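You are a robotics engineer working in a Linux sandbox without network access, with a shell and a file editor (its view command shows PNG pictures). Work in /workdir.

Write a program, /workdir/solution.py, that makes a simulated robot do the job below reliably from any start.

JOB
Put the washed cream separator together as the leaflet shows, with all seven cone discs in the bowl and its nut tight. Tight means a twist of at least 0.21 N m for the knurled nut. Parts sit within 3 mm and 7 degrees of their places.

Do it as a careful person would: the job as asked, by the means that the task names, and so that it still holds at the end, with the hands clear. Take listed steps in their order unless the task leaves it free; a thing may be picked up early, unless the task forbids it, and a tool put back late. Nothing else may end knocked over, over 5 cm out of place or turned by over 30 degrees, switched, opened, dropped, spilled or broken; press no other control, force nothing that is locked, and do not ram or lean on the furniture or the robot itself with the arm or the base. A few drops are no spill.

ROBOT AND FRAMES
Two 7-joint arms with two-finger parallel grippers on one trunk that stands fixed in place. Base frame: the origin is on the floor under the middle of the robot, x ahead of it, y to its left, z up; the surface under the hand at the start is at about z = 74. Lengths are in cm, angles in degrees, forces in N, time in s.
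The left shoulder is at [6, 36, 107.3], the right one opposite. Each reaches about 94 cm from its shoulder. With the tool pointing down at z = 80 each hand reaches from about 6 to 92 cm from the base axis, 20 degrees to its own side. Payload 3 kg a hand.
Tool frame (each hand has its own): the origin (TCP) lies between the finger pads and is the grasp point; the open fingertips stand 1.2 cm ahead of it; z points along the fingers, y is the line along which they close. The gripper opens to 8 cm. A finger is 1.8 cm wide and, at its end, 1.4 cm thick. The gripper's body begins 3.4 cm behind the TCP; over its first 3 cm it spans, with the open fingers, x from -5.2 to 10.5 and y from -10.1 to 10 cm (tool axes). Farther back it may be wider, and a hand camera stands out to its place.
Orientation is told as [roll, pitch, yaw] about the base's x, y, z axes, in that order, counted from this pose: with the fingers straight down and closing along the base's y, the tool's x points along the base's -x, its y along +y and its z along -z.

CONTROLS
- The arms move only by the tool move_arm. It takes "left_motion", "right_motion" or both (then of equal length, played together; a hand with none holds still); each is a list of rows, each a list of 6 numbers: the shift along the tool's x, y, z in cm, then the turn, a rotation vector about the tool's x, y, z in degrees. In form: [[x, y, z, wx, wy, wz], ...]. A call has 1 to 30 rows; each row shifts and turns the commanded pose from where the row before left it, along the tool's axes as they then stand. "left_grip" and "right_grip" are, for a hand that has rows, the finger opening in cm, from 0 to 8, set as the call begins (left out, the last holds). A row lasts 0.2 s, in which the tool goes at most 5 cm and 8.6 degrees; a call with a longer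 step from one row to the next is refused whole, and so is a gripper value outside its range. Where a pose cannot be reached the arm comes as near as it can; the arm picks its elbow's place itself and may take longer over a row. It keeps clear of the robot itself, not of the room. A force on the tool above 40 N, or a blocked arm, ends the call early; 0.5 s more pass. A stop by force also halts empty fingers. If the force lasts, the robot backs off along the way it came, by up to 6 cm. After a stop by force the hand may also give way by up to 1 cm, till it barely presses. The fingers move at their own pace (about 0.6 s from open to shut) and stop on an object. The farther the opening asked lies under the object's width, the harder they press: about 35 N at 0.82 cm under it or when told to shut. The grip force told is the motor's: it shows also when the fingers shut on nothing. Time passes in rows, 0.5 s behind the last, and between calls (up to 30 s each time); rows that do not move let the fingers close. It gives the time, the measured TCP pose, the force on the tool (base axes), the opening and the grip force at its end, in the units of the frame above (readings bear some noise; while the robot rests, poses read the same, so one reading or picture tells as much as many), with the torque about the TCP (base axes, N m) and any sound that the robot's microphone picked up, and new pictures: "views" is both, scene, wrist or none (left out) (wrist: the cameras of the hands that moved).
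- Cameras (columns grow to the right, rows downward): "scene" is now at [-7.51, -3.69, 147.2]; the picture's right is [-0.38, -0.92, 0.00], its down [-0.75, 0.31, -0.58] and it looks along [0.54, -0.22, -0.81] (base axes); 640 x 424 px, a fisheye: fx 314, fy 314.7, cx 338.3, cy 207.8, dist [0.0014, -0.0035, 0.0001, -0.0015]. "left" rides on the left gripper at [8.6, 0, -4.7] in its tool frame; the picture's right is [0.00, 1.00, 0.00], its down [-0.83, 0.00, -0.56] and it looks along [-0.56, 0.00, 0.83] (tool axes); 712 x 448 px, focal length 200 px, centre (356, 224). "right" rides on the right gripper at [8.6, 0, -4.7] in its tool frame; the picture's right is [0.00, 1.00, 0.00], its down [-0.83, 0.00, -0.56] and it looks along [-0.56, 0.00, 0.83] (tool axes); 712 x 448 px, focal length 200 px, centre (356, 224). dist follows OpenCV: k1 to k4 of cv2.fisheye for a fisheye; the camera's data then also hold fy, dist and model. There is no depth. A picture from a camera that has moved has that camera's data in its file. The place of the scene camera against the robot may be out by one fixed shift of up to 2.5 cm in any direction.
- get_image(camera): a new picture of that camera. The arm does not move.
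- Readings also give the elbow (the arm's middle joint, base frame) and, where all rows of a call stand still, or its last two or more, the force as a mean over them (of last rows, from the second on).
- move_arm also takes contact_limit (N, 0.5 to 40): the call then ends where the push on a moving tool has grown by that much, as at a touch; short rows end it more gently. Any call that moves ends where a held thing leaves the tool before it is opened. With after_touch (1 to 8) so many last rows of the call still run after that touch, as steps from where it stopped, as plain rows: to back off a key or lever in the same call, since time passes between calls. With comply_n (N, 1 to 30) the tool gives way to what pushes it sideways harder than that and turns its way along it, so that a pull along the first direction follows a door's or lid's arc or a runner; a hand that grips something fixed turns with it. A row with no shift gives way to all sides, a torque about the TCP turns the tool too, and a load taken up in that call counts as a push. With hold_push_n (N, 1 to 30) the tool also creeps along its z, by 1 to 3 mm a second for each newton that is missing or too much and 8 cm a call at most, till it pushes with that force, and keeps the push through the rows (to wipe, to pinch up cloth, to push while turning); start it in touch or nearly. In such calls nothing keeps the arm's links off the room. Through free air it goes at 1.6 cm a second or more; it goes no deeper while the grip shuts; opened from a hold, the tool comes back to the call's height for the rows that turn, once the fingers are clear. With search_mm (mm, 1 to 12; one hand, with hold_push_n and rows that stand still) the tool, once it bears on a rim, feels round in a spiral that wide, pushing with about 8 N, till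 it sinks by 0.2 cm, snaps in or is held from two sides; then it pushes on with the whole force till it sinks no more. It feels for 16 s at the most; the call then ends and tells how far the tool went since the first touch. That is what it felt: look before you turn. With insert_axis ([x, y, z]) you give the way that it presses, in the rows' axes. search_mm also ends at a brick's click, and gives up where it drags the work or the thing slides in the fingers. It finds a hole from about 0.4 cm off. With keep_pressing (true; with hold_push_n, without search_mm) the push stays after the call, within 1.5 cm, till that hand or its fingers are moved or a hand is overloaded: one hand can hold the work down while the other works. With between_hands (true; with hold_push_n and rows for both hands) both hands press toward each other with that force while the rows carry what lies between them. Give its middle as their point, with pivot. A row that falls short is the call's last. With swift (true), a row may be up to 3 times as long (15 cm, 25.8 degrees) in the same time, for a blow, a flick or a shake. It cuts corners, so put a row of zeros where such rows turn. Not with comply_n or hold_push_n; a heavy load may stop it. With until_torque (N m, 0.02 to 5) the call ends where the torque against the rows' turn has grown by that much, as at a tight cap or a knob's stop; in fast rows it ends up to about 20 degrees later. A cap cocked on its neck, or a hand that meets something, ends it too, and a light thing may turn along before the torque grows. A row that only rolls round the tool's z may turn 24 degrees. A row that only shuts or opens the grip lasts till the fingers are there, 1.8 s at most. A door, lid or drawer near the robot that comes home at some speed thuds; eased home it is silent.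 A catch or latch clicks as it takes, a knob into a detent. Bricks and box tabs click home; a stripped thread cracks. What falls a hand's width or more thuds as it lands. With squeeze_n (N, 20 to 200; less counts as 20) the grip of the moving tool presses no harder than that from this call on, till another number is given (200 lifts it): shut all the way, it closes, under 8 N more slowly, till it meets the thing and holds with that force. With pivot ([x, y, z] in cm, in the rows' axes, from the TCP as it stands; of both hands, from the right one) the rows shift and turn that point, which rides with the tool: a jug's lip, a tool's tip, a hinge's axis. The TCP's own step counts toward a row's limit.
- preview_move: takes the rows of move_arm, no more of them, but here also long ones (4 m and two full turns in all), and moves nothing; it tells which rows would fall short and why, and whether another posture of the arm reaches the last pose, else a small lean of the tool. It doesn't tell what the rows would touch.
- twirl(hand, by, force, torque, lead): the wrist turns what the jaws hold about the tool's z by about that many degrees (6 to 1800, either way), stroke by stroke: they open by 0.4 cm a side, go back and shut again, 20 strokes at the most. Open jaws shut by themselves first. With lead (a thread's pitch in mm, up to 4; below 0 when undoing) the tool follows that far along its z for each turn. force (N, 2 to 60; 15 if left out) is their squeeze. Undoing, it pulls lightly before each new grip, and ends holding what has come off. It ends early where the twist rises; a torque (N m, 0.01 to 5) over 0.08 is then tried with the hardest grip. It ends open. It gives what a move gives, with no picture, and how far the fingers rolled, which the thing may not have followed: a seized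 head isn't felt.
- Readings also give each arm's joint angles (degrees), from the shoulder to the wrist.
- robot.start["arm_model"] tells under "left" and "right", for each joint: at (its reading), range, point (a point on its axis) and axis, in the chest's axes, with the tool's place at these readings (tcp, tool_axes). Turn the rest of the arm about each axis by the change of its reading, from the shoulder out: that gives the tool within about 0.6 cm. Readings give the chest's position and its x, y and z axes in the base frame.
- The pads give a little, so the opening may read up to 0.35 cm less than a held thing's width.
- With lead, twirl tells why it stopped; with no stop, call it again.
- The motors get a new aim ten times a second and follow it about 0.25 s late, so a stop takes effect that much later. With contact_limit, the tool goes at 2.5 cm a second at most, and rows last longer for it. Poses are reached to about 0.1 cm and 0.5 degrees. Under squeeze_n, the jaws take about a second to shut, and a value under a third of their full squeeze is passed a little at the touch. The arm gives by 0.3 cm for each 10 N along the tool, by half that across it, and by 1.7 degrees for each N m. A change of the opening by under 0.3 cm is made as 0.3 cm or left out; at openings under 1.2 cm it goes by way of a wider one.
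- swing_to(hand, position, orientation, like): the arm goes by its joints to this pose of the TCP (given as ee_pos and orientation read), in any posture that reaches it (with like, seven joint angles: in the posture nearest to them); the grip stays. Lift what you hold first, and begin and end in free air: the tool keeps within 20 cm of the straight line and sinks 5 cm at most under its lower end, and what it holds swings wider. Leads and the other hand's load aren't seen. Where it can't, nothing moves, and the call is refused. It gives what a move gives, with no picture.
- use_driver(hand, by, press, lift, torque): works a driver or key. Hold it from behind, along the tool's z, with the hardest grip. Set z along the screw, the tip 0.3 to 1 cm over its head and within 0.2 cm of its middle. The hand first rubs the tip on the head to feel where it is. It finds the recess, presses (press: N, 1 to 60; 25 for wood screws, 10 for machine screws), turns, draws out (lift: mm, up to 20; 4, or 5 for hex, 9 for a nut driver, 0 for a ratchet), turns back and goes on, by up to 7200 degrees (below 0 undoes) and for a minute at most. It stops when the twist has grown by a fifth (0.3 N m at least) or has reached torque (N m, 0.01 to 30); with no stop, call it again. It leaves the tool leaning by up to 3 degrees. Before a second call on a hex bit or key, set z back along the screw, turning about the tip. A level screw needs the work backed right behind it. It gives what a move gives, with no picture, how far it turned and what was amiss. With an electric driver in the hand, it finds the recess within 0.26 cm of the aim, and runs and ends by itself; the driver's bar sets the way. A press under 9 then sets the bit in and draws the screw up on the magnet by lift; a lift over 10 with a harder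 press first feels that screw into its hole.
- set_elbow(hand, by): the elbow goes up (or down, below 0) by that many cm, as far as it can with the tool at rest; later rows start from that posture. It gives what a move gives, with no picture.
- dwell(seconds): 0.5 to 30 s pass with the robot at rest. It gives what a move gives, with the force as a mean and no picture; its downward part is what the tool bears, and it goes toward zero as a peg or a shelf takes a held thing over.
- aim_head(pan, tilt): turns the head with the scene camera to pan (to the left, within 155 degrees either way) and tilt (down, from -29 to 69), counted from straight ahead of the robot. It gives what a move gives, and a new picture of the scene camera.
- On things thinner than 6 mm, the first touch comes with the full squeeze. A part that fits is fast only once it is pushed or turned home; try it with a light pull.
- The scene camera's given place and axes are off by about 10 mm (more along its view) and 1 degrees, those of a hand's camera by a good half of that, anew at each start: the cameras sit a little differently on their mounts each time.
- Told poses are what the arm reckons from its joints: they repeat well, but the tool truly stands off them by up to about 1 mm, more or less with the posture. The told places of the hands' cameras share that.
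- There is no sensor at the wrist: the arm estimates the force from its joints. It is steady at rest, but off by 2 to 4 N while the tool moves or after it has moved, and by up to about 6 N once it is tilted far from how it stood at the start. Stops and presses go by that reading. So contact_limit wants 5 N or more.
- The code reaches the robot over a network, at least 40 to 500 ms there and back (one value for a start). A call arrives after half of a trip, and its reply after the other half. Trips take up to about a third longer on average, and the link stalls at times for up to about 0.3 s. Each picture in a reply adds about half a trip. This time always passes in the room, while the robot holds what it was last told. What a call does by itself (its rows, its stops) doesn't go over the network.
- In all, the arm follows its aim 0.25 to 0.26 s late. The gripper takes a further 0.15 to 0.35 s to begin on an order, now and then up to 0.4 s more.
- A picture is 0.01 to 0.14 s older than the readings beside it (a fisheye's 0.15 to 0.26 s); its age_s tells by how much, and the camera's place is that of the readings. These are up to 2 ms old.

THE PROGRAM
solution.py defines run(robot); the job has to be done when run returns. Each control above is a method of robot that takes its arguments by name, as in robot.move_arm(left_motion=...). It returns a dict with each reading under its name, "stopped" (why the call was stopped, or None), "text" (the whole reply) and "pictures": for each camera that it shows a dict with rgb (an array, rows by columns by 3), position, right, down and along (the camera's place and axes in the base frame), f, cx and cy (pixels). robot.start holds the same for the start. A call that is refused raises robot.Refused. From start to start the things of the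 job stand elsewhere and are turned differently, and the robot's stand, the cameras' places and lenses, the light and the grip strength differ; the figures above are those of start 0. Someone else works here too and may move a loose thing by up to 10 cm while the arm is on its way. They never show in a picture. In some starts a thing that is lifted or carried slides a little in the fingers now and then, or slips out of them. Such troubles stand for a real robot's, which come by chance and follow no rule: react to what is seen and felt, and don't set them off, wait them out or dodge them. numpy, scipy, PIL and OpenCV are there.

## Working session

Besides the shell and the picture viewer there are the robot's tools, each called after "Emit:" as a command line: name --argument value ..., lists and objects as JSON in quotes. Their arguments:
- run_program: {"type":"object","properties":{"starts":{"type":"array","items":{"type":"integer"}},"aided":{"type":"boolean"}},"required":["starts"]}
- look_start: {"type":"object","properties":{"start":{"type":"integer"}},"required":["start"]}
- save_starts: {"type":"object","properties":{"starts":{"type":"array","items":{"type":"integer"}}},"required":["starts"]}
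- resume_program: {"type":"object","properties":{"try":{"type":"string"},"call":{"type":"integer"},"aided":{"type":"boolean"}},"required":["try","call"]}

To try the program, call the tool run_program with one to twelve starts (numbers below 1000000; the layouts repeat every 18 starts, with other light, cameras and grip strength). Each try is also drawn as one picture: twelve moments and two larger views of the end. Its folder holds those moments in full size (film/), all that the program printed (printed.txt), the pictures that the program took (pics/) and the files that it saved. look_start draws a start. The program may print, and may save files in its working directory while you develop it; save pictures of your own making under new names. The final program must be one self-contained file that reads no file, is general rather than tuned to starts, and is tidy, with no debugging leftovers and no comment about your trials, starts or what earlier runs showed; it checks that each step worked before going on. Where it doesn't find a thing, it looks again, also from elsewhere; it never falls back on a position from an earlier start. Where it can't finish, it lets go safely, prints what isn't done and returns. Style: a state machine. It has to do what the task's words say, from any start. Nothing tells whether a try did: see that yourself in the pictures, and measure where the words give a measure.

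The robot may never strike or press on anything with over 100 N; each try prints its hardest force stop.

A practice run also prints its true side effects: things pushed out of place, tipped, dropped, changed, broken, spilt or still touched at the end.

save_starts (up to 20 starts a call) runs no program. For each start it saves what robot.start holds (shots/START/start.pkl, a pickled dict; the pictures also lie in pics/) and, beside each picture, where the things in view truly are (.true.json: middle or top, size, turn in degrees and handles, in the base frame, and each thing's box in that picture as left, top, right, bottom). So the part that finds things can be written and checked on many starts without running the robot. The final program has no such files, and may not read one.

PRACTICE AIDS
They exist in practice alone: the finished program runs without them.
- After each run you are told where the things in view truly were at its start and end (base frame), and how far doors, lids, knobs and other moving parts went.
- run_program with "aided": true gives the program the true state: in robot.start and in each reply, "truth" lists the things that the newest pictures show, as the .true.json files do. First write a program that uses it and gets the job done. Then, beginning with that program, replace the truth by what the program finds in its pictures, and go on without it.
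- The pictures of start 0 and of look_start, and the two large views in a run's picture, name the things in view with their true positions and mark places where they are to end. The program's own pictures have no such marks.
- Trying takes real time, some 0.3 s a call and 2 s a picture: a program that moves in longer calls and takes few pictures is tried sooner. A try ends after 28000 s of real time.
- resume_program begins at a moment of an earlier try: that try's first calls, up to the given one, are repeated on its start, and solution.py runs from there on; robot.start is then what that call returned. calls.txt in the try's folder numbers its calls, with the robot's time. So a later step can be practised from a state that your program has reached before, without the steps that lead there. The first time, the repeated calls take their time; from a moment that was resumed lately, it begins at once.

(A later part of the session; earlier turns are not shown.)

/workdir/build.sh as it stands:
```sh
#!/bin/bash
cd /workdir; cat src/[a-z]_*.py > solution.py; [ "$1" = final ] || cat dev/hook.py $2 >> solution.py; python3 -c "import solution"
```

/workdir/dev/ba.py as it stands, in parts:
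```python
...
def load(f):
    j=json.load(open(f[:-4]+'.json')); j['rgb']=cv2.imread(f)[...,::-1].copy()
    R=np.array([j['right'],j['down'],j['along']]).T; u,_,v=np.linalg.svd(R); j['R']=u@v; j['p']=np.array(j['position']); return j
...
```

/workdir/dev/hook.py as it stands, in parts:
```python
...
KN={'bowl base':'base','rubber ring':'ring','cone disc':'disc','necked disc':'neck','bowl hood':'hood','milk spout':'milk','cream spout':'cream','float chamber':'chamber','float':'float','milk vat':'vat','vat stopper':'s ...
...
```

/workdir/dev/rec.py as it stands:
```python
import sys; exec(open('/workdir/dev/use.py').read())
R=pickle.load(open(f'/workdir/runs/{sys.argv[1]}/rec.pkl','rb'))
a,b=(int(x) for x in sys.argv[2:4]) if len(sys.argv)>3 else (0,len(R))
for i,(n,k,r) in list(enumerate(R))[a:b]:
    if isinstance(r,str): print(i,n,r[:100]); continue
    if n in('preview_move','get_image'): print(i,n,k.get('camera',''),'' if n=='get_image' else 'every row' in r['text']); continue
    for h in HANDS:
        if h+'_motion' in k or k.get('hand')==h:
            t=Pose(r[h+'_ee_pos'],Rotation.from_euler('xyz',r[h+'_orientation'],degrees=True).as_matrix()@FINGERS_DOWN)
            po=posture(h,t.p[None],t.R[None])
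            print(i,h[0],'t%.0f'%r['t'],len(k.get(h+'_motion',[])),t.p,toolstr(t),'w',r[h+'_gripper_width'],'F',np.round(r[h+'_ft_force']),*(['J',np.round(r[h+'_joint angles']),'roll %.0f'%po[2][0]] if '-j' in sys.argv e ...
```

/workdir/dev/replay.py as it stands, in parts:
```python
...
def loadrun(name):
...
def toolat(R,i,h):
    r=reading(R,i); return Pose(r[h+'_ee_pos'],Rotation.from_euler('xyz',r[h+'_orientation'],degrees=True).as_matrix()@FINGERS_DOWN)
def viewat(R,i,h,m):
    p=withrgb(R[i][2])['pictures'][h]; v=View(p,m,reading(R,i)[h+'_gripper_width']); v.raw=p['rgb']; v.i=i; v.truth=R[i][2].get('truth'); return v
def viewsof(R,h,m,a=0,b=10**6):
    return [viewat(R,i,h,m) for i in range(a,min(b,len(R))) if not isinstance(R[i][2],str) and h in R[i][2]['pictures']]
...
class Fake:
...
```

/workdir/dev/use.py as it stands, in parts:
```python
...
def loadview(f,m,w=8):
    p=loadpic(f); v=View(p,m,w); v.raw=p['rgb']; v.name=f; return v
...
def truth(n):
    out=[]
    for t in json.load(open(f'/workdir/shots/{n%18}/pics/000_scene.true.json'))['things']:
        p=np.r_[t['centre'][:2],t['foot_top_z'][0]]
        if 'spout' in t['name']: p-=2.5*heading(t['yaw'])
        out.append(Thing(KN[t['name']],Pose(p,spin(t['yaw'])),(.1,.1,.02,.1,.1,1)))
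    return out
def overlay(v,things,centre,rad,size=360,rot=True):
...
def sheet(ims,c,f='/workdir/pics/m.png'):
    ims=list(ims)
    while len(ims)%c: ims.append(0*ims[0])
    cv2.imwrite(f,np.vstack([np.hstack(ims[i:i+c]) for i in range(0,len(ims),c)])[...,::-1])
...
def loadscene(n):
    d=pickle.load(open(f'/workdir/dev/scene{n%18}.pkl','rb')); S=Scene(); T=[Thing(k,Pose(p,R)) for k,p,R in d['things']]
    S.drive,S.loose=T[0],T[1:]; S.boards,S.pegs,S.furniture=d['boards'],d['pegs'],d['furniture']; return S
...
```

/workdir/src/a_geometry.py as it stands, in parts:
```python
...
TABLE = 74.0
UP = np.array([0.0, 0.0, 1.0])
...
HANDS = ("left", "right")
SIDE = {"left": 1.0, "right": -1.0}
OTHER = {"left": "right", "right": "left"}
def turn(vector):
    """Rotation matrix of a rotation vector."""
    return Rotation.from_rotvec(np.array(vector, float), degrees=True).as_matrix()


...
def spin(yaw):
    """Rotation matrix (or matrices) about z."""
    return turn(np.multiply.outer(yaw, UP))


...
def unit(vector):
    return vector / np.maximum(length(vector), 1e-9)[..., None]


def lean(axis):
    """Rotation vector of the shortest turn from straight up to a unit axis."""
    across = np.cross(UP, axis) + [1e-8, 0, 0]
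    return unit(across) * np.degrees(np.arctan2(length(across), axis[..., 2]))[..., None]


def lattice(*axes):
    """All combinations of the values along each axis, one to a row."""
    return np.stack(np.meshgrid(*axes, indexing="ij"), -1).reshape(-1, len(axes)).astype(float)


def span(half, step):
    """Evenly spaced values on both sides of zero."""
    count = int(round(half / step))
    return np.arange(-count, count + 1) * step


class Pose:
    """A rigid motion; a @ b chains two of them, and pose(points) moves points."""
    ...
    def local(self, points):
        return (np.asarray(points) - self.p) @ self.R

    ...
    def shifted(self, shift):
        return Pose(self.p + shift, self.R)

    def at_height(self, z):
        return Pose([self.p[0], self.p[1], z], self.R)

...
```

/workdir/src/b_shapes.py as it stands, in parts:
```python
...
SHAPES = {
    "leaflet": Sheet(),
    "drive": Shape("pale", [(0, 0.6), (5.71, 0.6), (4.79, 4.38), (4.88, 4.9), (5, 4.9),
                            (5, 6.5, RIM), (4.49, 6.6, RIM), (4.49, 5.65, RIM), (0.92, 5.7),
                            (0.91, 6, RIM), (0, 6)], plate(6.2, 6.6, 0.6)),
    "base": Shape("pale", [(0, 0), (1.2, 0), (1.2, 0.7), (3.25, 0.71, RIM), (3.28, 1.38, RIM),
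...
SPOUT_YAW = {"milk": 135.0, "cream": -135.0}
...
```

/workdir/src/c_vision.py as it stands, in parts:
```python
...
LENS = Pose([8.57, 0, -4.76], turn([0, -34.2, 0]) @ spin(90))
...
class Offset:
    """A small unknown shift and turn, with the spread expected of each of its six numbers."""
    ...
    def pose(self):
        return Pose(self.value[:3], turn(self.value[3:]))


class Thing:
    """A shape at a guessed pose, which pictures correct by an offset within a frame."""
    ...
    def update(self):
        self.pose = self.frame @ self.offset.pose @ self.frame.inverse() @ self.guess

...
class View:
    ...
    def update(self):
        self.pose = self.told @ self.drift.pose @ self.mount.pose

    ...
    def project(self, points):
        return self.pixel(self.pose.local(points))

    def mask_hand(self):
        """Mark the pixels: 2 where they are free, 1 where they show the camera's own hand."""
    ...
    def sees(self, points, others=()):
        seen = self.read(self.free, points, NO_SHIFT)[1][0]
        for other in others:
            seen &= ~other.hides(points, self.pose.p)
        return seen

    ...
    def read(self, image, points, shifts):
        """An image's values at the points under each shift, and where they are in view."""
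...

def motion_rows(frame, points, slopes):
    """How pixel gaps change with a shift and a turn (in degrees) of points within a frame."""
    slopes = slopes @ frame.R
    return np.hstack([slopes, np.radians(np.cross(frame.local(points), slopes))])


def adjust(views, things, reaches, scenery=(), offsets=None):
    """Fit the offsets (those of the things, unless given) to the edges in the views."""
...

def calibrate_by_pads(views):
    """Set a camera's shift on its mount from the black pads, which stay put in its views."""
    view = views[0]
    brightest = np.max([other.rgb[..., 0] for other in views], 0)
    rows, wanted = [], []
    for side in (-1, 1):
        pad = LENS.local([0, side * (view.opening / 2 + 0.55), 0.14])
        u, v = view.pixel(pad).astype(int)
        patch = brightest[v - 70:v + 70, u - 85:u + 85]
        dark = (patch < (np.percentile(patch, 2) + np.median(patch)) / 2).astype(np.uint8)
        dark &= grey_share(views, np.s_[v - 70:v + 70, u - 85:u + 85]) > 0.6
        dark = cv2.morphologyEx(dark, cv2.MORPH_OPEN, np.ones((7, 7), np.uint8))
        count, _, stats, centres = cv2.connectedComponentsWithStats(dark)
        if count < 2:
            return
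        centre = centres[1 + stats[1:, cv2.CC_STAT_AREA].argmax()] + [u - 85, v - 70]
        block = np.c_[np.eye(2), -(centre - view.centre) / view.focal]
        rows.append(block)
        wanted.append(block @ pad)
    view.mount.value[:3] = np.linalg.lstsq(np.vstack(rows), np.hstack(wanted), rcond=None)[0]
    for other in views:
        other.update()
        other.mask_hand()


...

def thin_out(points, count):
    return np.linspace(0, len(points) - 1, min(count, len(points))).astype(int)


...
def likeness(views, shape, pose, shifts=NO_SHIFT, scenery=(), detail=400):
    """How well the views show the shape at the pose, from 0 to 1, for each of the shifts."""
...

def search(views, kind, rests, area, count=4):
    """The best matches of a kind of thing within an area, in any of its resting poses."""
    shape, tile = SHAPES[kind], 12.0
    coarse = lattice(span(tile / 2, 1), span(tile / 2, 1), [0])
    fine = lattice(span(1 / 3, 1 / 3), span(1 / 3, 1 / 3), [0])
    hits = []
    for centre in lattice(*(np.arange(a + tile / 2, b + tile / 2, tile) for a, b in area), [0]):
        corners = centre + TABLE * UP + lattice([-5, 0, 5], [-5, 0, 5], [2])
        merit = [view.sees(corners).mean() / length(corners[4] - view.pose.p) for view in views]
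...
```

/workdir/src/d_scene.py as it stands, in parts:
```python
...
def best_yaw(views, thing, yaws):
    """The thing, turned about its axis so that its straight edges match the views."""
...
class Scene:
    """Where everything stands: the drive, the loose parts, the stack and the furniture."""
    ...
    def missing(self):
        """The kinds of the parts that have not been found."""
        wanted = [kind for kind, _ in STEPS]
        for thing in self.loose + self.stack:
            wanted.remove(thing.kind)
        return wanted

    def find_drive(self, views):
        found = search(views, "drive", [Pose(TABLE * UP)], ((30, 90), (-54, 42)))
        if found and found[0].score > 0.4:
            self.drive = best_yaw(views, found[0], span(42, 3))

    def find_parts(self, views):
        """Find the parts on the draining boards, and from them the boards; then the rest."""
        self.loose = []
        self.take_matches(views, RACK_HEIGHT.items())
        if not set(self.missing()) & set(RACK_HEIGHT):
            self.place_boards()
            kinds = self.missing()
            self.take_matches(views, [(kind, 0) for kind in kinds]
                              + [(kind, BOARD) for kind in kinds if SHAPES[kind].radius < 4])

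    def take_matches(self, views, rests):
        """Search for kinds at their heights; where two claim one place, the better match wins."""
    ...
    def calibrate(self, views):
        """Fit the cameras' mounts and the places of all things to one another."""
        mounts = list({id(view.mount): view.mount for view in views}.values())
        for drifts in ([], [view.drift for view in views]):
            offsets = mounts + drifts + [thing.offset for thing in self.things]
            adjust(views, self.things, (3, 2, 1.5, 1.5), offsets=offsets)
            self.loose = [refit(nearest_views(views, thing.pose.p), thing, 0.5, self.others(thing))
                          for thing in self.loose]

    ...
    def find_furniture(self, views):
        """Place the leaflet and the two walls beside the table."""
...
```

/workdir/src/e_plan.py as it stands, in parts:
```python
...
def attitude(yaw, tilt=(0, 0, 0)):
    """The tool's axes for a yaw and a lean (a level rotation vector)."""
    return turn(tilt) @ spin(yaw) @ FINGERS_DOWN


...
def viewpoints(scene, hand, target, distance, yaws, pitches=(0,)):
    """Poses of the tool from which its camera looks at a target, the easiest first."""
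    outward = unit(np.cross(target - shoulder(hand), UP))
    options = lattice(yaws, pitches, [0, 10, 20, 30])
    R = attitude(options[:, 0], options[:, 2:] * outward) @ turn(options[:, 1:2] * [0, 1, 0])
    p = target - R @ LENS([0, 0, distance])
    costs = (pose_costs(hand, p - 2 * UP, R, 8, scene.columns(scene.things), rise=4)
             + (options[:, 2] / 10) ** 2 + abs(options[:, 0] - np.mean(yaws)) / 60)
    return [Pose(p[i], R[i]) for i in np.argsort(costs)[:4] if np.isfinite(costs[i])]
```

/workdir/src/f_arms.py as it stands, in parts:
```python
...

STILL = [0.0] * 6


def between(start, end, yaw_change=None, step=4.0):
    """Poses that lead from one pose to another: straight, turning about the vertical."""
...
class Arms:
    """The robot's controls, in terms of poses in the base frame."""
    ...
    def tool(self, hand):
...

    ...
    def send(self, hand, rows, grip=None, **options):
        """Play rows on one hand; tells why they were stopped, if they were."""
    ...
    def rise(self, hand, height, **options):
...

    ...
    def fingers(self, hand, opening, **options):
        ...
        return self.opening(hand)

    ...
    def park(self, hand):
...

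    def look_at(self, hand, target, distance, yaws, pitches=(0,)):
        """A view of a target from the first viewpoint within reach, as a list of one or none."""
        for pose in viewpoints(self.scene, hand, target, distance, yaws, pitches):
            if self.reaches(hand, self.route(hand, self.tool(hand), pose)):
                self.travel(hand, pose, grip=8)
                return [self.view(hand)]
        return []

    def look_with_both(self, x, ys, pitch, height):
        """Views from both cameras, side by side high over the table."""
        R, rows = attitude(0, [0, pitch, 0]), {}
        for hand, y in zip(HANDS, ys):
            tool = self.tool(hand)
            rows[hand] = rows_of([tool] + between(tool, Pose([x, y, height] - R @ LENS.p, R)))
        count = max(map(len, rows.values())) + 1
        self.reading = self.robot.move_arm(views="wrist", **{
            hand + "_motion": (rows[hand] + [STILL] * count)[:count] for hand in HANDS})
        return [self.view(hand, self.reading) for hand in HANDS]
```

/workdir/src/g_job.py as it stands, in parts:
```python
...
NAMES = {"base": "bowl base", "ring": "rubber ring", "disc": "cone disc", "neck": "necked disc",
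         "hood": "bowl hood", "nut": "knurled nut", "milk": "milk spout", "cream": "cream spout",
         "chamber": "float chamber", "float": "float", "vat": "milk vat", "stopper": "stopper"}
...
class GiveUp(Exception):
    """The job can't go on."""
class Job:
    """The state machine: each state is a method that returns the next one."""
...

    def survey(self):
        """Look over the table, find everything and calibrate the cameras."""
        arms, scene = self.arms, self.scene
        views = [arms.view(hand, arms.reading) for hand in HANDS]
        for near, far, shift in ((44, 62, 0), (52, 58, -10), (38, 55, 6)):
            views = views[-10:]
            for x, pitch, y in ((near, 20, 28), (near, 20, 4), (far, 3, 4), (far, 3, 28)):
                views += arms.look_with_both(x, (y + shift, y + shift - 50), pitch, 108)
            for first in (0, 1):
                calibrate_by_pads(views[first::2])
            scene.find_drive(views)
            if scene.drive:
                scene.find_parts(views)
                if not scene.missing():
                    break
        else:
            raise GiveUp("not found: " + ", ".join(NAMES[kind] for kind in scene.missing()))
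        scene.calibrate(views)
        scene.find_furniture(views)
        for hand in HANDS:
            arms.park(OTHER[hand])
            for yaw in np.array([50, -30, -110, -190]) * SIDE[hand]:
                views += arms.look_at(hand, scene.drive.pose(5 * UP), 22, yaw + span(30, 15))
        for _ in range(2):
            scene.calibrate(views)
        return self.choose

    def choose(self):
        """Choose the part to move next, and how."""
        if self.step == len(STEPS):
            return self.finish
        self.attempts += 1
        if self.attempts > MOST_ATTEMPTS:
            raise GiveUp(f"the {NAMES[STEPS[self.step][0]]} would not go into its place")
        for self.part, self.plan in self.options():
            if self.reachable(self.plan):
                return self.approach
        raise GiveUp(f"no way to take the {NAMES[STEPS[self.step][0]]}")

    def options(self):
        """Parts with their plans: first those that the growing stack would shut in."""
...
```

View /workdir/pics/m.png

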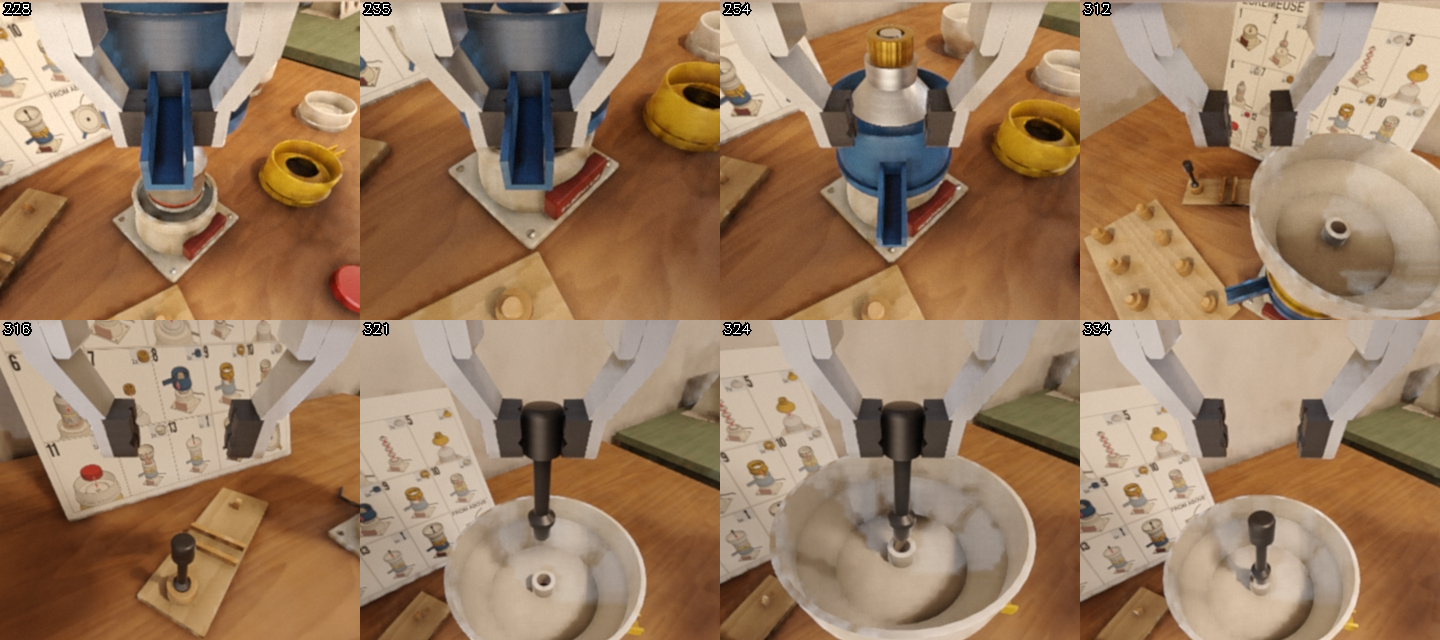

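```bash
cd /workdir && cat > /tmp/a.py <<'EOF'
exec(open('/workdir/dev/replay.py').read())
R=loadrun('016_start0'); M={h:Offset([1]*6) for h in HANDS}
M['left'].value=np.array([0.07,-0.09,0.74,-0.26,0.03,-0.4]); M['right'].value=np.array([-0.42,0.15,0.5,-0.62,-0.11,0.25])
vat=Thing('vat',Pose([66.04,-7.1,91.3])); st=Thing('stopper',Pose([66.06,-7.1,93.4]))
ims=[]
v=viewat(R,334,'left',M['left']); v.drift=Offset([.1,.1,.03,.03,.03,.03]); adjust([v],[vat],(3,2,1.5),offsets=[v.drift])
ims+=[overlay(v,[],[66,-7.1,96.5],4.2,400),overlay(v,[vat,st],[66,-7.1,96.5],4.2,400)]
v=viewat(R,324,'left',M['left']); v.drift=Offset([.1,.1,.03,.03,.03,.03]); adjust([v],[vat],(3,2,1.5),offsets=[v.drift])
t=toolat(R,324,'left'); print(t.p,[x for x in v.truth if 'vat' in x['name']]); s2=Thing('stopper',Pose([66.06,-7.1,93.48+t.p[2]-100.4]))
ims+=[overlay(v,[vat,s2],[66,-7.1,98.5],5.2,400)]
print([x for x in R[334][2]['truth'] if 'vat' in x['name']])
sheet(ims,3)
EOF
OMP_NUM_THREADS=1 python3 /tmp/a.py || rm pics/m.png; python3 dev/rec.py 016_start0 316 335
```

```text
[ 66.11  -7.22 101.75] [{'name': 'milk vat', 'centre': [66.1, -7.1, 94.4], 'size': [13.8, 13.8, 6.2], 'yaw': -94.0, 'tilt': 0, 'foot_top_z': [91.3, 97.5]}]
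[{'name': 'milk vat', 'centre': [66.0, -7.1, 94.4], 'size': [13.8, 13.8, 6.2], 'yaw': -94.0, 'tilt': 0, 'foot_top_z': [91.3, 97.5]}]
316 get_image left 
317 l t738 11 [74.12 19.82 85.01] -30/8 w 3.91 F [ 0. -1.  1.] {'contact_limit': 7.0} 
318 l t740 6 [73.99 19.98 82.06] -30/8 w 3.91 F [ 0. -1.  2.] {'contact_limit': 7.0} 
319 l t742 1 [74.   19.98 82.08] -30/8 w 1.66 F [-0. -1.  2.] {'squeeze_n': 200, 'left_grip': 0.0} 
320 l t747 22 [ 66.17  -7.01 106.14] -37/8 w 1.66 F [-0. -2.  2.]  
321 get_image left 
322 l t748 1 [ 66.17  -7.09 106.18] -37/6 w 1.66 F [ 1. -0.  2.]  
323 l t751 9 [ 66.11  -7.22 101.75] -38/6 w 1.66 F [ 0. -2.  2.] {'contact_limit': 7.0} 
324 get_image left 
325 l t753 2 [ 66.07  -7.12 101.03] -37/6 w 1.66 F [-1. -1.  1.] {'contact_limit': 7.0} 
326 l t754 6 [ 66.13  -7.09 100.72] -37/5 w 1.66 F [-1. -1.  3.] {'contact_limit': 6} , as far along as the tool got
327 l t756 5 [ 66.03  -7.15 100.68] -38/6 w 1.66 F [ 2. -1.  2.] {'contact_limit': 10} , as far along as the tool got
328 l t758 1 [ 66.09  -7.03 102.14] -38/6 w 1.66 F [ 2. -0.  1.]  
329 get_image left 
330 l t759 3 [ 66.14  -7.12 101.05] -37/7 w 1.66 F [ 2. -0.  1.] {'contact_limit': 7.0} 
331 l t762 6 [ 66.09  -7.15 100.4 ] -37/7 w 1.66 F [ 2. -1.  2.] {'contact_limit': 6} , as far along as the tool got
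332 l t763 1 [ 66.09  -7.15 100.39] -37/7 w 3.15 F [ 2. -1.  2.] {'left_grip': 3.2} 
333 l t764 4 [ 66.1   -7.16 106.41] -37/7 w 3.15 F [ 0. -0. -1.]  
334 get_image left 
```

View /workdir/pics/m.png

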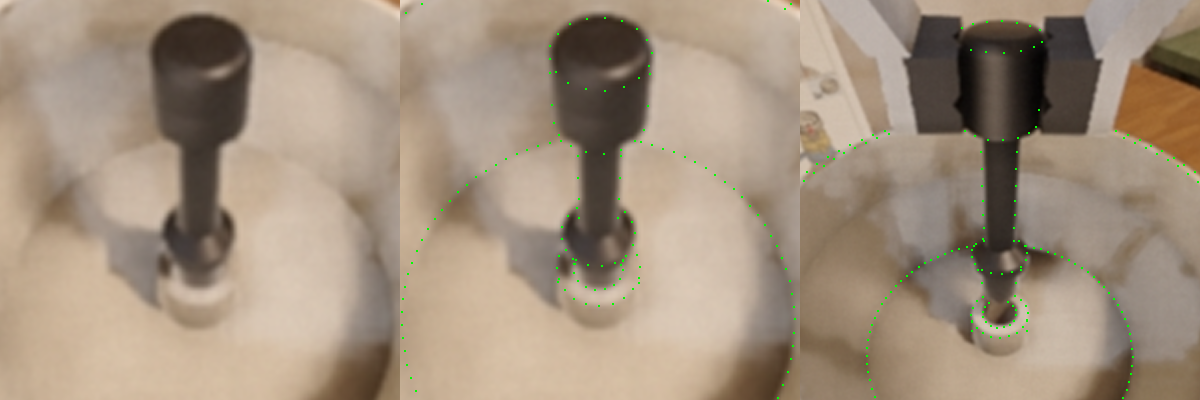

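```bash
cd /workdir && python3 - <<'EOF'
import json,glob
n=0
for f in glob.glob('shots/*/pics/*.true.json')+glob.glob('runs/*/*/*.true.json'):
    for t in json.load(open(f))['things']:
        if 'stopper' in t['name'] and n<4: print(f,t); n+=1
EOF
grep -il stopper runs/0*/printed.txt | head; ls runs/012_start1 runs/012_start1/film pics start0 start0/pics | head -90 | tr '\n' ' '; cut -c1-220 runs/012_start1/printed.txt | tail -22
```

```text
runs/012_start1/printed.txt
runs/015_start0/printed.txt
runs/015_start7/printed.txt
pics: m.png m2.png scenes0.png scenes1.png  runs/012_start1: calls.txt film film.png pics printed.txt solution.py  runs/012_start1/film: 00_354s.png 01_399s.png 02_399s.png 03_423s.png 04_447s.png 05_447s.png 06_471s.png 07_471s.png 08_497s.png 09_524s.png 10_524s.png 11_551s.png  start0: pics  start0/pics: 000_left.json 000_left.png 000_right.json 000_right.png 000_scene.json 000_scene.png     float [69.7, -2.0, 93.1] [5.0, 5.0, 1.6] 68.0 0 [92.3, 94.0]
    float [56.0, -2.0, 93.1] [5.0, 5.0, 1.6] -71.0 0 [92.3, 93.9]
    float [56.1, -1.9, 91.6] [5.0, 5.0, 1.6] -72.0 0 [90.8, 92.4]
STOP stopped in row 11 (right hand): the force on the tool change
go right [56.01 -1.99 90.6 ] err [-0.01 -0.03  1.42] [-0.15  0.26  0.  ] F [-0.6, 0.1, 2.5] w 4.83 31.8 t 501.9
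 [56.0, -2.02, 92.02] [0.0, 0.3, 30.0] F [-0.6, 0.1, 2.5] M [0.09, 0.06, -0.06] w 4.83 31.8 stopped in row 11 (right hand): the force on the tool changed by as much as was asked; the {}
    float [56.0, -2.0, 90.5] [5.0, 5.0, 1.6] -72.0 0 [89.7, 91.3]
grip [74.0, -48.99, 79.43] [0.3, -0.1, 0.1] F [0.0, 1.8, 1.1] M [-0.09, -0.03, -0.08] w 0.32 32.2 None {}
    milk vat [74.0, -42.3, 97.5] [13.8, 13.8, 6.2] -112.0 1 [94.2, 100.7]
    milk vat [56.2, -1.8, 97.5] [13.8, 13.8, 6.2] -82.0 1 [94.3, 100.7]
    milk vat [56.0, -2.0, 96.0] [13.8, 13.8, 6.2] -82.0 1 [92.8, 99.2]
STOP stopped in row 15 (right hand): the force on the tool change
go right [59.38 -7.84 95.9 ] err [0.05 0.03 0.82] [ 0.4   0.11 -0.1 ] F [-0.1, 0.5, -0.2] w 0.32 32.3 t 524.0
 [59.43, -7.81, 96.72] [0.4, -0.1, 29.9] F [-0.1, 0.5, -0.2] M [0.02, 0.01, -0.02] w 0.32 32.3 stopped in row 15 (right hand): the force on the tool changed by as much as was asked; the {}
    milk vat [56.1, -2.0, 94.4] [13.8, 13.8, 6.2] -82.0 0 [91.3, 97.5]
grip [68.67, 29.47, 82.23] [0.0, 0.1, -30.4] F [-1.7, 0.2, -0.2] M [0.07, -0.05, -0.14] w 1.65 31.9 None {}
    vat stopper [68.5, 29.5, 104.9] [1.8, 1.8, 7.6] -98.0 1 [101.1, 108.7]
    vat stopper [56.1, -2.0, 104.7] [1.8, 1.8, 7.6] -98.0 1 [100.8, 108.5]
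STOP stopped in row 15 (left hand): the force on the tool changed
go left [56.01 -1.99 97.  ] err [ 0.09 -0.06  3.52] [ 0.17 -0.1  -0.3 ] F [-0.3, -1.5, 0.3] w 1.67 31.4 t 548.5
grip [56.1, -2.05, 100.52] [0.1, 0.0, -30.3] F [-0.5, -1.4, 0.4] M [0.18, -0.03, -0.2] w 2.96 0.1 None {}
    vat stopper [56.1, -2.0, 97.2] [1.8, 1.8, 7.6] -98.0 1 [93.4, 101.0]
```

```bash
cd /workdir && ls runs/002_start1/pics runs/003_start0/pics runs/004_start1/pics | grep png | tr '\n' ' '; tail -5 runs/012_start1/calls.txt | cut -c1-200
```

```text
000_left.png 000_right.png 000_scene.png 000_left.png 000_right.png 000_scene.png 004_left.png 006_left.png 009_left.png 011_left.png 013_left.png 016_left.png 018_left.png 020_left.png 023_left.png 000_left.png 000_right.png 000_scene.png 005_right.png 008_right.png 012_right.png 015_right.png 019_right.png 023_right.png 029_right.png 034_right.png 038_right.png 043_right.png 048_right.png 052_right.png 057_right.png 061_right.png 066_right.png 071_right.png 250 544.7 s get_image
251 548.5 s move_arm
252 549.8 s move_arm
253 550.9 s move_arm
254 551.0 s get_image
```

View /workdir/start0/pics/000_right.png

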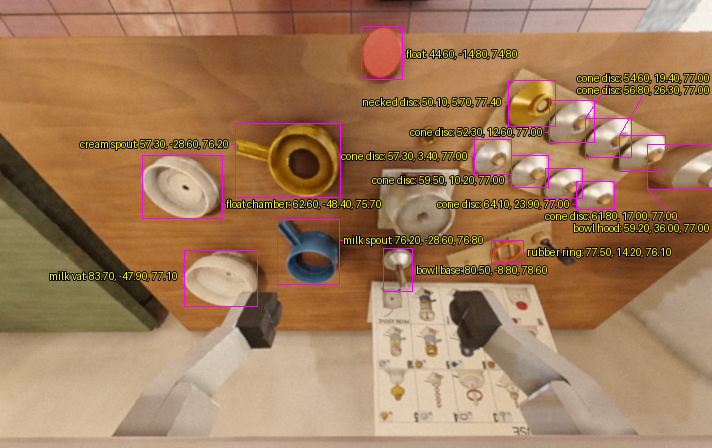

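```bash
cd /workdir && cat > /tmp/a.py <<'EOF'
exec(open('/workdir/dev/replay.py').read())
m=Offset([1]*6); m.value=np.array([0.09,-0.08,0.72,-0.26,0.02,-0.35])
V=[loadview(f,m) for f in sorted(glob.glob('runs/003_start0/pics/*left.png'))]
S=loadscene(0); x,y,c,s,hx,hy,_,_=S.furniture[0]; P=Pose([x-c*hx,y-s*hx,74],spin(np.degrees(np.arctan2(s,c))))
t=Thing('leaflet',P,(1,1,.2,1,2,3)); adjust(V,[t],(8,6,4,3,2)); P=t.pose
u=np.arange(21,-21,-.03); w=np.arange(30,0,-.03); G=lattice(w,u); X=P(np.c_[G[:,0]*.5,G[:,1],.47+G[:,0]*.866])
best=np.zeros(len(X)); im=np.zeros((len(X),3),np.uint8)
for v in V:
    q=v.sees(X)/v.pose.local(X)[:,2]; k=q>best; best[k]=q[k]; im[k]=cv2.remap(v.raw,v.project(X).reshape(len(w),len(u),2).astype(np.float32),None,cv2.INTER_CUBIC).reshape(-1,3)[k]
sheet([im.reshape(len(w),len(u),3)],1)
EOF
OMP_NUM_THREADS=1 python3 /tmp/a.py || rm pics/m.png
```

```text
(no output)
```

View /workdir/pics/m.png

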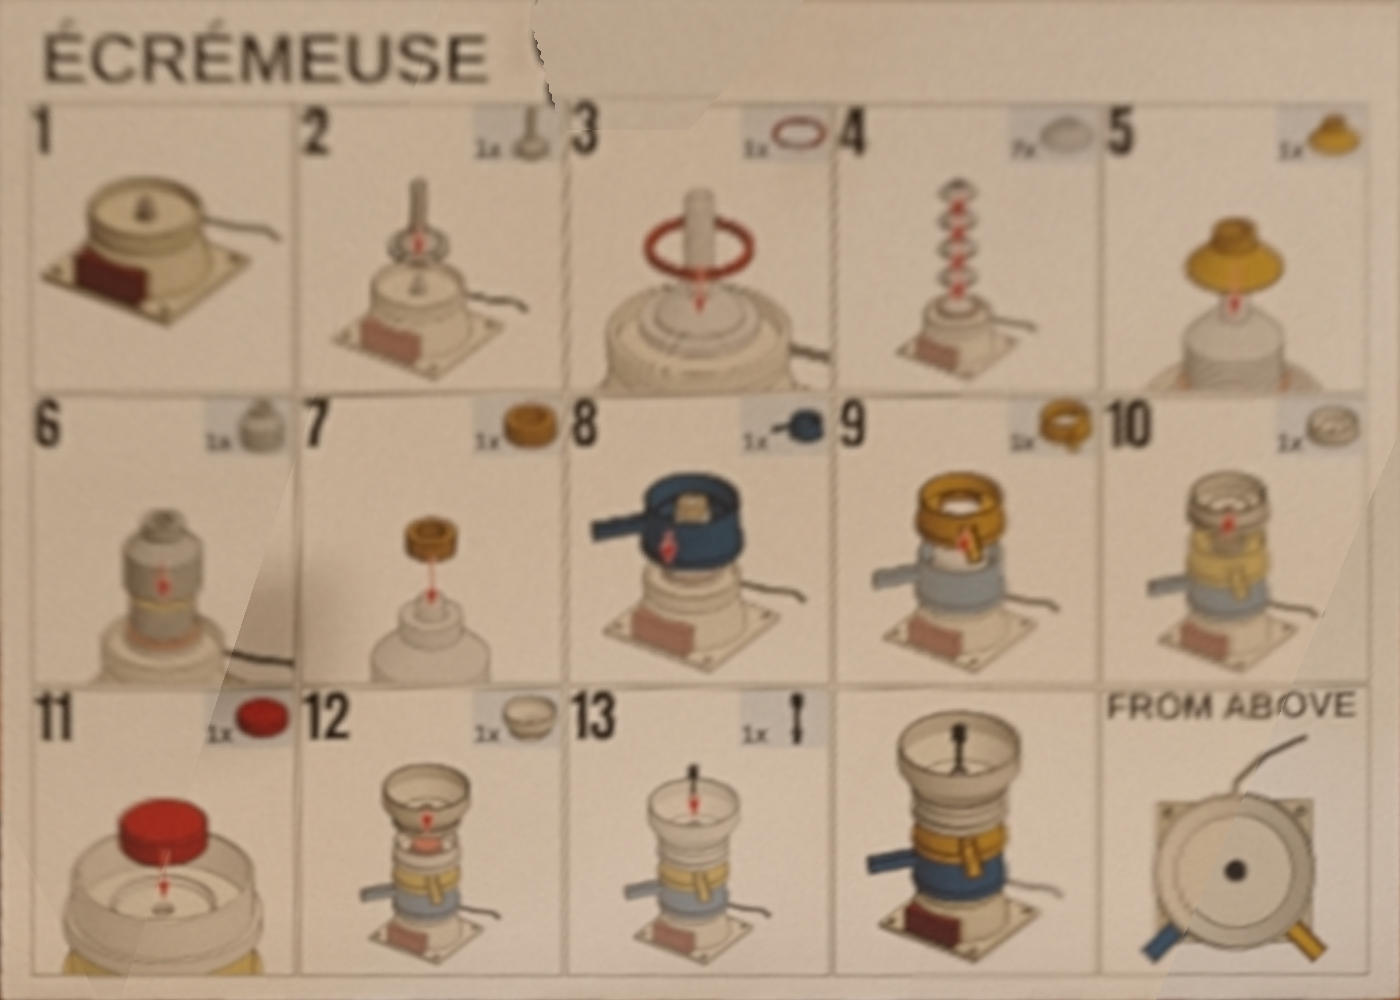

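```bash
cd /workdir && cat > /tmp/x.py <<'EOF'

def run(robot):
    A=Arms(robot,None); h='left'
    def show(n):
        r=A.reading; print(n,r[h+'_ee_pos'],r[h+'_ft_force'],r[h+'_gripper_width'],str(r['stopped'])[:60],{a:b for a,b in r.items() if not a.startswith(('left','right','chest','head','stop')) and a not in('t','text','pictures','truth')})
    def tr():
        print([(t['name'],t['centre'],t['tilt'],t['foot_top_z']) for t in robot.get_image(camera='scene')['truth'] if 'stopper' in t['name']])
    show('start'); tr()
    for f in (4,8,12,16,20,25,30):
        A.send(h,[STILL]*5,hold_push_n=f,insert_axis=(-A.tool(h).R[2]).tolist()); show(f); tr()
    A.fingers(h,3.2); A.rise(h,5); robot.get_image(camera=h); tr()
EOF
./build.sh dev /tmp/x.py
```

```text
(no output)
```

Emit:
resume_program --try "016_start0" --call 331 --aided true

```text
start 0: the program ran to its end; ended at 780 s after 19 calls; force stops 0; side effects: none; picture: runs/017_start0/film.png
truly, at the start (base frame, cm): bowl base middle [80.5, -8.8, 78.6], turned 111.0 degrees; rubber ring middle [77.5, 14.2, 76.1], turned -61.0 degrees; cone disc middle [64.1, 23.9, 77.0], turned -108.0 degrees; cone disc middle [61.8, 17.0, 77.0], turned -108.0 degrees; cone disc middle [59.5, 10.2, 77.0], turned -108.0 degrees; cone disc middle [57.3, 3.4, 77.0], turned -108.0 degrees; cone disc middle [56.8, 26.3, 77.0], turned -108.0 degrees; cone disc middle [54.6, 19.4, 77.0], turned -108.0 degrees; cone disc middle [52.3, 12.6, 77.0], turned -108.0 degrees; necked disc middle [50.1, 5.7, 77.4], turned -108.0 degrees; bowl hood middle [59.2, 36.0, 77.0], turned 12.0 degrees; milk spout middle [76.2, -28.6, 76.8], turned -152.0 degrees; cream spout middle [57.3, -28.6, 76.2], turned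 -104.0 degrees; float chamber middle [62.6, -48.4, 75.7], turned 15.0 degrees; float middle [44.6, -14.8, 74.8], turned -1.0 degrees; milk vat middle [83.7, -47.9, 77.1], turned -72.0 degrees
truly, at the end (base frame, cm): milk spout middle [64.2, -5.3, 82.7], turned 135.0 degrees; cream spout middle [64.3, -8.9, 87.1], turned -135.0 degrees; float chamber middle [66.1, -7.2, 90.3], turned -1.0 degrees; milk vat middle [66.1, -7.2, 94.4], turned -94.0 degrees; vat stopper middle [66.2, -7.3, 96.0], turned -68.0 degrees; small draining board middle [77.9, 12.9, 75.3], turned -61.0 degrees; draining board middle [57.1, 14.8, 76.2], turned -108.0 degrees; separator leaflet middle [99.6, 6.4, 87.3], turned -92.0 degrees
start [66.1, -7.13, 100.39] [2.3, -0.9, 2.1] 1.66 stopped in row 6 (left hand): the force on the tool changed  {'arm_model': {'left': {'at': [6.05, -11.81, 5.35, 125.05, 1.18, 66.7, 10.8], 'range': [[-164.0, 164.0], [-99.0, 99.0], [-164.0, 164.0], [6.0, 174.0], [-164.0, 164.0], [-33.0, 179.0], [-209.0, 119.0]], 'point': [[6.0, 36.0, 0.0], [6.0, 36.0, 0.0], [-0.43, 36.68, 30.93], [7.48, 35.07, 32.61], [45.3, 27.67, 25.01], [45.3, 27.67, 25.01], [53.94, 26.02, 14.31]], 'axis': [[0.0, 0.0, -1.0], [0.1054, 0.9944, 0.0], [0.2035, -0.0216, -0.9788], [0.1957, 0.9805, 0.0191], [-0.9022, 0.1724, 0.3954], [0.1878, 0.9822, 0.0002], [-0.0002, -0.0002, 1.0]], 'slides': [False, False, False, False, False, False, False], 'tcp': [53.95, 26.02, 4.31], 'tool_axes': [[-1.0, 0.0004, -0.0002], [0.0004, 1.0, 0.0002], [0.0002, 0.0002, -1.0]]}, 'right': {'at': [12.34, -0.47, 7.8, 124.64, 0.07, 55.85, 20.12], 'range': [[-164.0, 164.0], [-99.0, 99.0], [-164.0, 164.0], [6.0, 174.0], [-164.0, 164.0], [-33.0, 179.0], [-209.0, 119.0]], 'point': [[6.0, -36.0, 0.0], [6.0, -36.0, 0.0],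 [5.75, -36.06, 31.6], [13.49, -33.21, 31.67], [47.68, -20.69, 16.92], [47.68, -20.69, 16.92], [55.94, -17.67, 6.22]], 'axis': [[0.0, 0.0, 1.0], [-0.2138, 0.9769, 0.0], [-0.008, -0.0017, 1.0], [-0.3444, 0.9388, -0.0011], [0.7769, 0.2844, -0.5617], [-0.3437, 0.9391, 0.0], [-0.0004, -0.0002, -1.0]], 'slides': [False, False, False, False, False, False, False], 'tcp': [55.93, -17.67, -3.78], 'tool_axes': [[-1.0, 0.0003, 0.0004], [0.0003, 1.0, -0.0002], [-0.0004, -0.0002, -1.0]]}}}
[]
4 [66.1, -7.12, 100.39] [2.3, -0.8, 4.4] 1.66 None {}
[]
8 [66.09, -7.13, 100.39] [1.7, -0.1, 9.0] 1.66 None {}
[]
12 [66.09, -7.13, 100.39] [1.2, 0.4, 12.0] 1.66 None {}
[]
16 [66.12, -7.22, 100.21] [1.2, 0.9, 14.5] 1.66 None {}
[]
20 [66.14, -7.26, 99.83] [0.6, 1.5, 18.7] 1.66 None {}
[]
25 [66.14, -7.24, 99.4] [0.8, 0.6, 19.8] 1.66 None {}
[]
30 [66.14, -7.26, 99.22] [-2.1, 2.7, 30.9] 1.66 None {}
[]
[]
```

```bash
cd /workdir
python3 - <<'EOF'
import re
p='/workdir/src/c_vision.py'; s=open(p).read()
a=s.index('def calibrate_by_pads'); b=s.index('def thin_out')
s=s[:a]+s[b:]
s=s.replace('''def search(views, kind''','''def find_mount(views, thing):
    """Correct a camera's shift on its mount by a thing seen from all sides; gives its pose."""
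    shifts = lattice(span(3, 0.15), span(3, 0.15), span(1.5, 0.75))
    rows, wanted, trust = [], [], []
    for view in views:
        axes = turn(lean(unit(view.pose.p - thing.middle))).T
        scores = likeness([view], thing.shape, thing.pose, shifts @ axes, detail=120)
        rows.append(np.c_[axes[:2, :2], -axes[:2] @ view.told.R])
        wanted.append(shifts[scores.argmax(), :2])
        trust += [scores.max() ** 2] * 2
    rows, wanted, weights = np.vstack(rows), np.hstack(wanted), np.array(trust)
    for _ in range(10):
        answer = np.linalg.lstsq(rows * weights[:, None], wanted * weights, rcond=None)[0]
        weights = trust / np.hypot(0.15, rows @ answer - wanted)
    views[0].mount.value[:3] += answer[2:]
    for view in views:
        view.update()
        view.mask_hand()
    return thing.pose.shifted([*answer[:2], 0])


def search(views, kind''')
open(p,'w').write(s)
EOF
cat dev/tour.py | head -30; ls runs/013_start17/pics | grep png | tr '\n' ' '
cat > /tmp/a.py <<'EOF'
exec(open('/workdir/dev/replay.py').read())
for n in (7,0):
  R=loadrun(f'016_start{n}')
  for h in HANDS:
    m=Offset([.8]*3+[.5]*3); V=viewsof(R,h,m,0,31); S=Scene(); S.find_drive(V[:5]); t=time.time(); p=find_mount(V,S.drive); print(n,h,S.drive.score,S.drive.pose.p,p.p,m.value,time.time()-t)
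    d=Thing('drive',p); adjust(V,[d],(4,3,2,1.5),offsets=[m,d.offset]); print('   ',d.pose.p,m.value,np.array([likeness([v],d.shape,d.pose)[0] for v in V]))
    adjust(V,truth(n),(6,5,4,3,2,1.5,1.5),offsets=[m]); print('  true',m.value)
EOF
OMP_NUM_THREADS=1 python3 /tmp/a.py
```

```text
def run(robot):
    b=Bot(robot)
    for (x,p,yl,yr) in ((44,20,28,-22),(44,20,4,-46),(62,3,4,-46),(62,3,28,-22)):
        R=rpy(0,p,0); rows={}
        for h,y in (('left',yl),('right',yr)): rows[h]=b.rows(*b.pose(h),np.array([x,y,108])-R@CAM,R)
        n=max(map(len,rows.values()))+1
        b.last=robot.move_arm(views='wrist',**{h+'_motion':r+[[0]*6]*(n-len(r)) for h,r in rows.items()})
        if b.last['stopped']: print(b.last['stopped'])
    if abs(robot.start['left_ee_pos'][0]-53.95)<.3:
        for rows in ([[10,0,0,0,0,0],[0,0,10,0,0,90]],[[-25,0,0,0,0,0],[30,0,0,0,0,0],[0,0,0,0,0,-170]]):
            r=robot.preview_move(left_motion=rows); print({k:v for k,v in r.items() if k!='text'})
000_left.png 000_right.png 000_scene.png 001_left.png 001_right.png 002_left.png 002_right.png 003_left.png 003_right.png 005_left.png 005_right.png 7 left 0.6342173006943156 [65.31 -7.68 73.96] [65.78 -6.98 73.96] [0.75 0.44 0.11 0.   0.   0.  ] 0.4467782974243164
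    [65.82 -6.98 73.96] [ 0.91  0.4   0.3   0.01 -0.33 -0.22] [0.53 0.48 0.62 0.63 0.57 0.71 0.69 0.67 0.66]
  true [ 0.98  0.44  0.34 -0.18 -0.45 -0.26]
7 right 0.7198537675928068 [66.97 -6.79 73.91] [66.16 -7.08 73.91] [-0.32 -0.65 -0.46  0.    0.    0.  ] 0.3890981674194336
    [66.13 -7.03 73.91] [-0.39 -0.47 -0.4   0.37  0.15 -0.02] [0.66 0.65 0.55 0.61 0.73 0.68 0.71 0.67 0.66]
  true [-0.33 -0.42 -0.49  0.58  0.13 -0.04]
0 left 0.5872904669590481 [65.63 -7.27 74.06] [65.87 -7.1  74.06] [0.03 0.06 0.51 0.   0.   0.  ] 0.3645670413970947
    [65.94 -7.08 74.06] [ 0.11 -0.01  0.64 -0.13 -0.09 -0.32] [0.5  0.55 0.64 0.67 0.59 0.7  0.7  0.7  0.68]
  true [ 0.11 -0.07  0.7  -0.26 -0.   -0.29]
0 right 0.6873617596577353 [65.25 -6.47 74.1 ] [65.98 -6.92 74.1 ] [-0.42  0.61  0.38  0.    0.    0.  ] 0.35410451889038086
    [66.09 -6.96 74.1 ] [-0.46  0.16  0.42 -0.82  0.02  0.27] [0.62 0.59 0.52 0.57 0.69 0.69 0.67 0.68 0.65]
  true [-0.43  0.13  0.45 -0.58 -0.15  0.35]
```

```bash
cd /workdir && python3 - <<'EOF'
p='/workdir/src/g_job.py'; s=open(p).read()
a=s.index('    def survey(self):'); b=s.index('    def choose(self):')
s=s[:a]+'''    def survey(self):
        """Look over the table, calibrate the cameras by the drive and find everything."""
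        arms, scene = self.arms, self.scene
        views = [arms.view(hand, arms.reading) for hand in HANDS]
        for tour in TOURS:
            views += arms.look_over_table(*tour)
            if not scene.drive and scene.find_drive(views):
                views += self.look_round_drive(views)
            if scene.drive and scene.find_parts(views):
                for _ in range(2):
                    scene.calibrate(views)
                scene.find_furniture(views)
                return self.choose
        raise GiveUp("not found: " + ", ".join(NAMES[kind] for kind in scene.missing()))

    def look_round_drive(self, views):
        """Views of the drive from all sides, which tell how the cameras sit on the hands."""
        arms, scene, close = self.arms, self.scene, []
        for hand in HANDS:
            arms.park(OTHER[hand])
            for yaw in np.array([50, -30, -110, -190]) * SIDE[hand]:
                close += arms.look_at(hand, scene.drive.pose(5 * UP), [23], yaw + span(30, 15))
        for own in by_camera(views + close):
            scene.drive = Thing("drive", find_mount(own, scene.drive))
            adjust(own, [scene.drive], (4, 3, 2), offsets=[own[0].mount, scene.drive.offset])
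        scene.calibrate(views + close)
        return close

'''+s[b:]
open(p,'w').write(s)
p='/workdir/src/d_scene.py'; s=open(p).read()
s=s.replace('''        found = search(views, "drive", [Pose(TABLE * UP)], ((30, 90), (-54, 42)))
        if found and found[0].score > 0.4:
            self.drive = best_yaw(views, found[0], span(42, 3))
''','''        """Find the drive in either camera's views; tells whether it is there."""
        for own in by_camera(views):
            for found in search(own, "drive", [Pose(TABLE * UP)], ((30, 90), (-54, 42)))[:1]:
                if found.score > (self.drive.score if self.drive else 0.35):
                    self.drive = best_yaw(own, found, span(42, 3))
                    self.find_furniture(own)
        return bool(self.drive)
''')
s=s.replace('''if SHAPES[kind].radius < 4])
''','''if SHAPES[kind].radius < 4])
        return not self.missing()
''')
s=s.replace('''        mounts = list({id(view.mount): view.mount for view in views}.values())
''','''        mounts = [own[0].mount for own in by_camera(views)]
''')
open(p,'w').write(s)
p='/workdir/src/c_vision.py'; s=open(p).read()
s=s.replace('''def motion_rows(''','''def by_camera(views):
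    mounts = {id(view.mount): view.mount for view in views}.values()
    return [[view for view in views if view.mount is mount] for mount in mounts]


def motion_rows(''')
s=s.replace("return thing.pose.shifted([*answer[:2], 0])","return thing.pose.shifted([*answer[:2], 0]).at_height(TABLE)")
open(p,'w').write(s)
p='/workdir/src/f_arms.py'; s=open(p).read()
s=s.replace('''STILL = [0.0] * 6
''','''STILL = [0.0] * 6
# Tours of the cameras over the table: the near and the far line, and a shift to the left.
TOURS = ((44, 62, 0), (52, 58, -10), (38, 55, 6))
''')
s=s.replace('''    def look_with_both(''','''    def look_over_table(self, near, far, shift):
        """Views of the whole table."""
        if min(self.tool(hand).p[2] for hand in HANDS) < 98:
            for hand in sorted(HANDS, key=lambda hand: self.tool(hand).p[2]):
                self.park(hand)
        return [view for x, pitch, y in ((near, 20, 28), (near, 20, 4), (far, 3, 4), (far, 3, 28))
                for view in self.look_with_both(x, (y + shift, y + shift - 50), pitch, 108)]

    def look_with_both(''')
s=s.replace("target, distance, yaws","target, distances, yaws")
open(p,'w').write(s)
p='/workdir/src/e_plan.py'; s=open(p).read()
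s=s.replace("target, distance, yaws","target, distances, yaws")
s=s.replace('''    options = lattice(yaws, pitches, [0, 10, 20, 30])
    R = attitude(options[:, 0], options[:, 2:] * outward) @ turn(options[:, 1:2] * [0, 1, 0])
    p = target - R @ LENS([0, 0, distance])
''','''    options = lattice(yaws, pitches, [0, 10, 20, 30], distances)
    R = attitude(options[:, 0], options[:, 2:3] * outward) @ turn(options[:, 1:2] * [0, 1, 0])
    p = target - (R @ LENS(options[:, 3:] * UP)[..., None])[..., 0]
''')
open(p,'w').write(s)
EOF
cat >> dev/replay.py <<'EOF'
def surveyed(R):
    J=Job(Fake(R)); J.survey(); return J
def err(t,tr):
    E=[t.pose([2.5*(t.kind in SPOUT_YAW),0,t.shape.height/2])-x['centre'] for x in tr or [] if KN.get(x['name'])==t.kind]
    return min(E,key=length) if E else None
EOF
cat > /tmp/a.py <<'EOF'
exec(open('/workdir/dev/replay.py').read())
for n in (7,0):
    R=loadrun(f'016_start{n}'); t=time.time(); J=surveyed(R); print(n,J.scene.drive.pose.p,*[m.value for m in J.arms.mounts.values()],time.time()-t)
    tr=json.load(open(f'shots/{n}/pics/000_scene.true.json'))['things']
    print(' '.join(f'{t.kind}{err(t,tr)}' for t in J.scene.loose))
EOF
OMP_NUM_THREADS=1 python3 /tmp/a.py
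```

```text
7 [66.05 -7.03 73.99] [ 0.89  0.55  0.41 -0.03 -0.38 -0.39] [-0.35 -0.39 -0.46  0.47  0.12 -0.15] 32.75114178657532
ring[ 0.05 -0.05  0.05] disc[ 0.03 -0.1  -0.02] disc[-0.01 -0.13 -0.04] disc[ 0.04 -0.08 -0.04] disc[ 0.01 -0.1  -0.02] disc[-0.02 -0.14 -0.03] disc[-0.02 -0.12 -0.05] disc[-0.05 -0.15 -0.03] neck[ 0.05 -0.08  0.01] stopperNone chamber[ 0.13 -0.04  0.03] float[ 0.05  0.01 -0.  ] vat[ 0.14 -0.03  0.07] nutNone hood[-0.02 -0.19  0.08] base[0.07 0.02 0.06] cream[ 0.11 -0.07 -0.02] milk[0.05 0.03 0.1 ]
0 [66.01 -7.02 73.98] [ 0.07 -0.09  0.73 -0.27  0.03 -0.4 ] [-0.42  0.15  0.5  -0.63 -0.11  0.25] 35.99337148666382
ring[-0.07 -0.02  0.04] disc[ 0.05 -0.06 -0.03] neck[-0.01 -0.01 -0.02] disc[-0.   -0.09 -0.05] disc[-0.03 -0.06 -0.05] disc[-0.03 -0.05 -0.02] disc[ 0.01 -0.15 -0.01] disc[-0.08 -0.12 -0.02] disc[ 0.04 -0.09 -0.02] stopperNone chamber[0.11 0.05 0.07] nutNone float[ 0.09 -0.    0.02] hood[-0.1  -0.14  0.1 ] vat[0.12 0.1  0.1 ] base[-0.04  0.03  0.04] milk[0.05 0.06 0.09] cream[ 0.04 -0.   -0.05]
```

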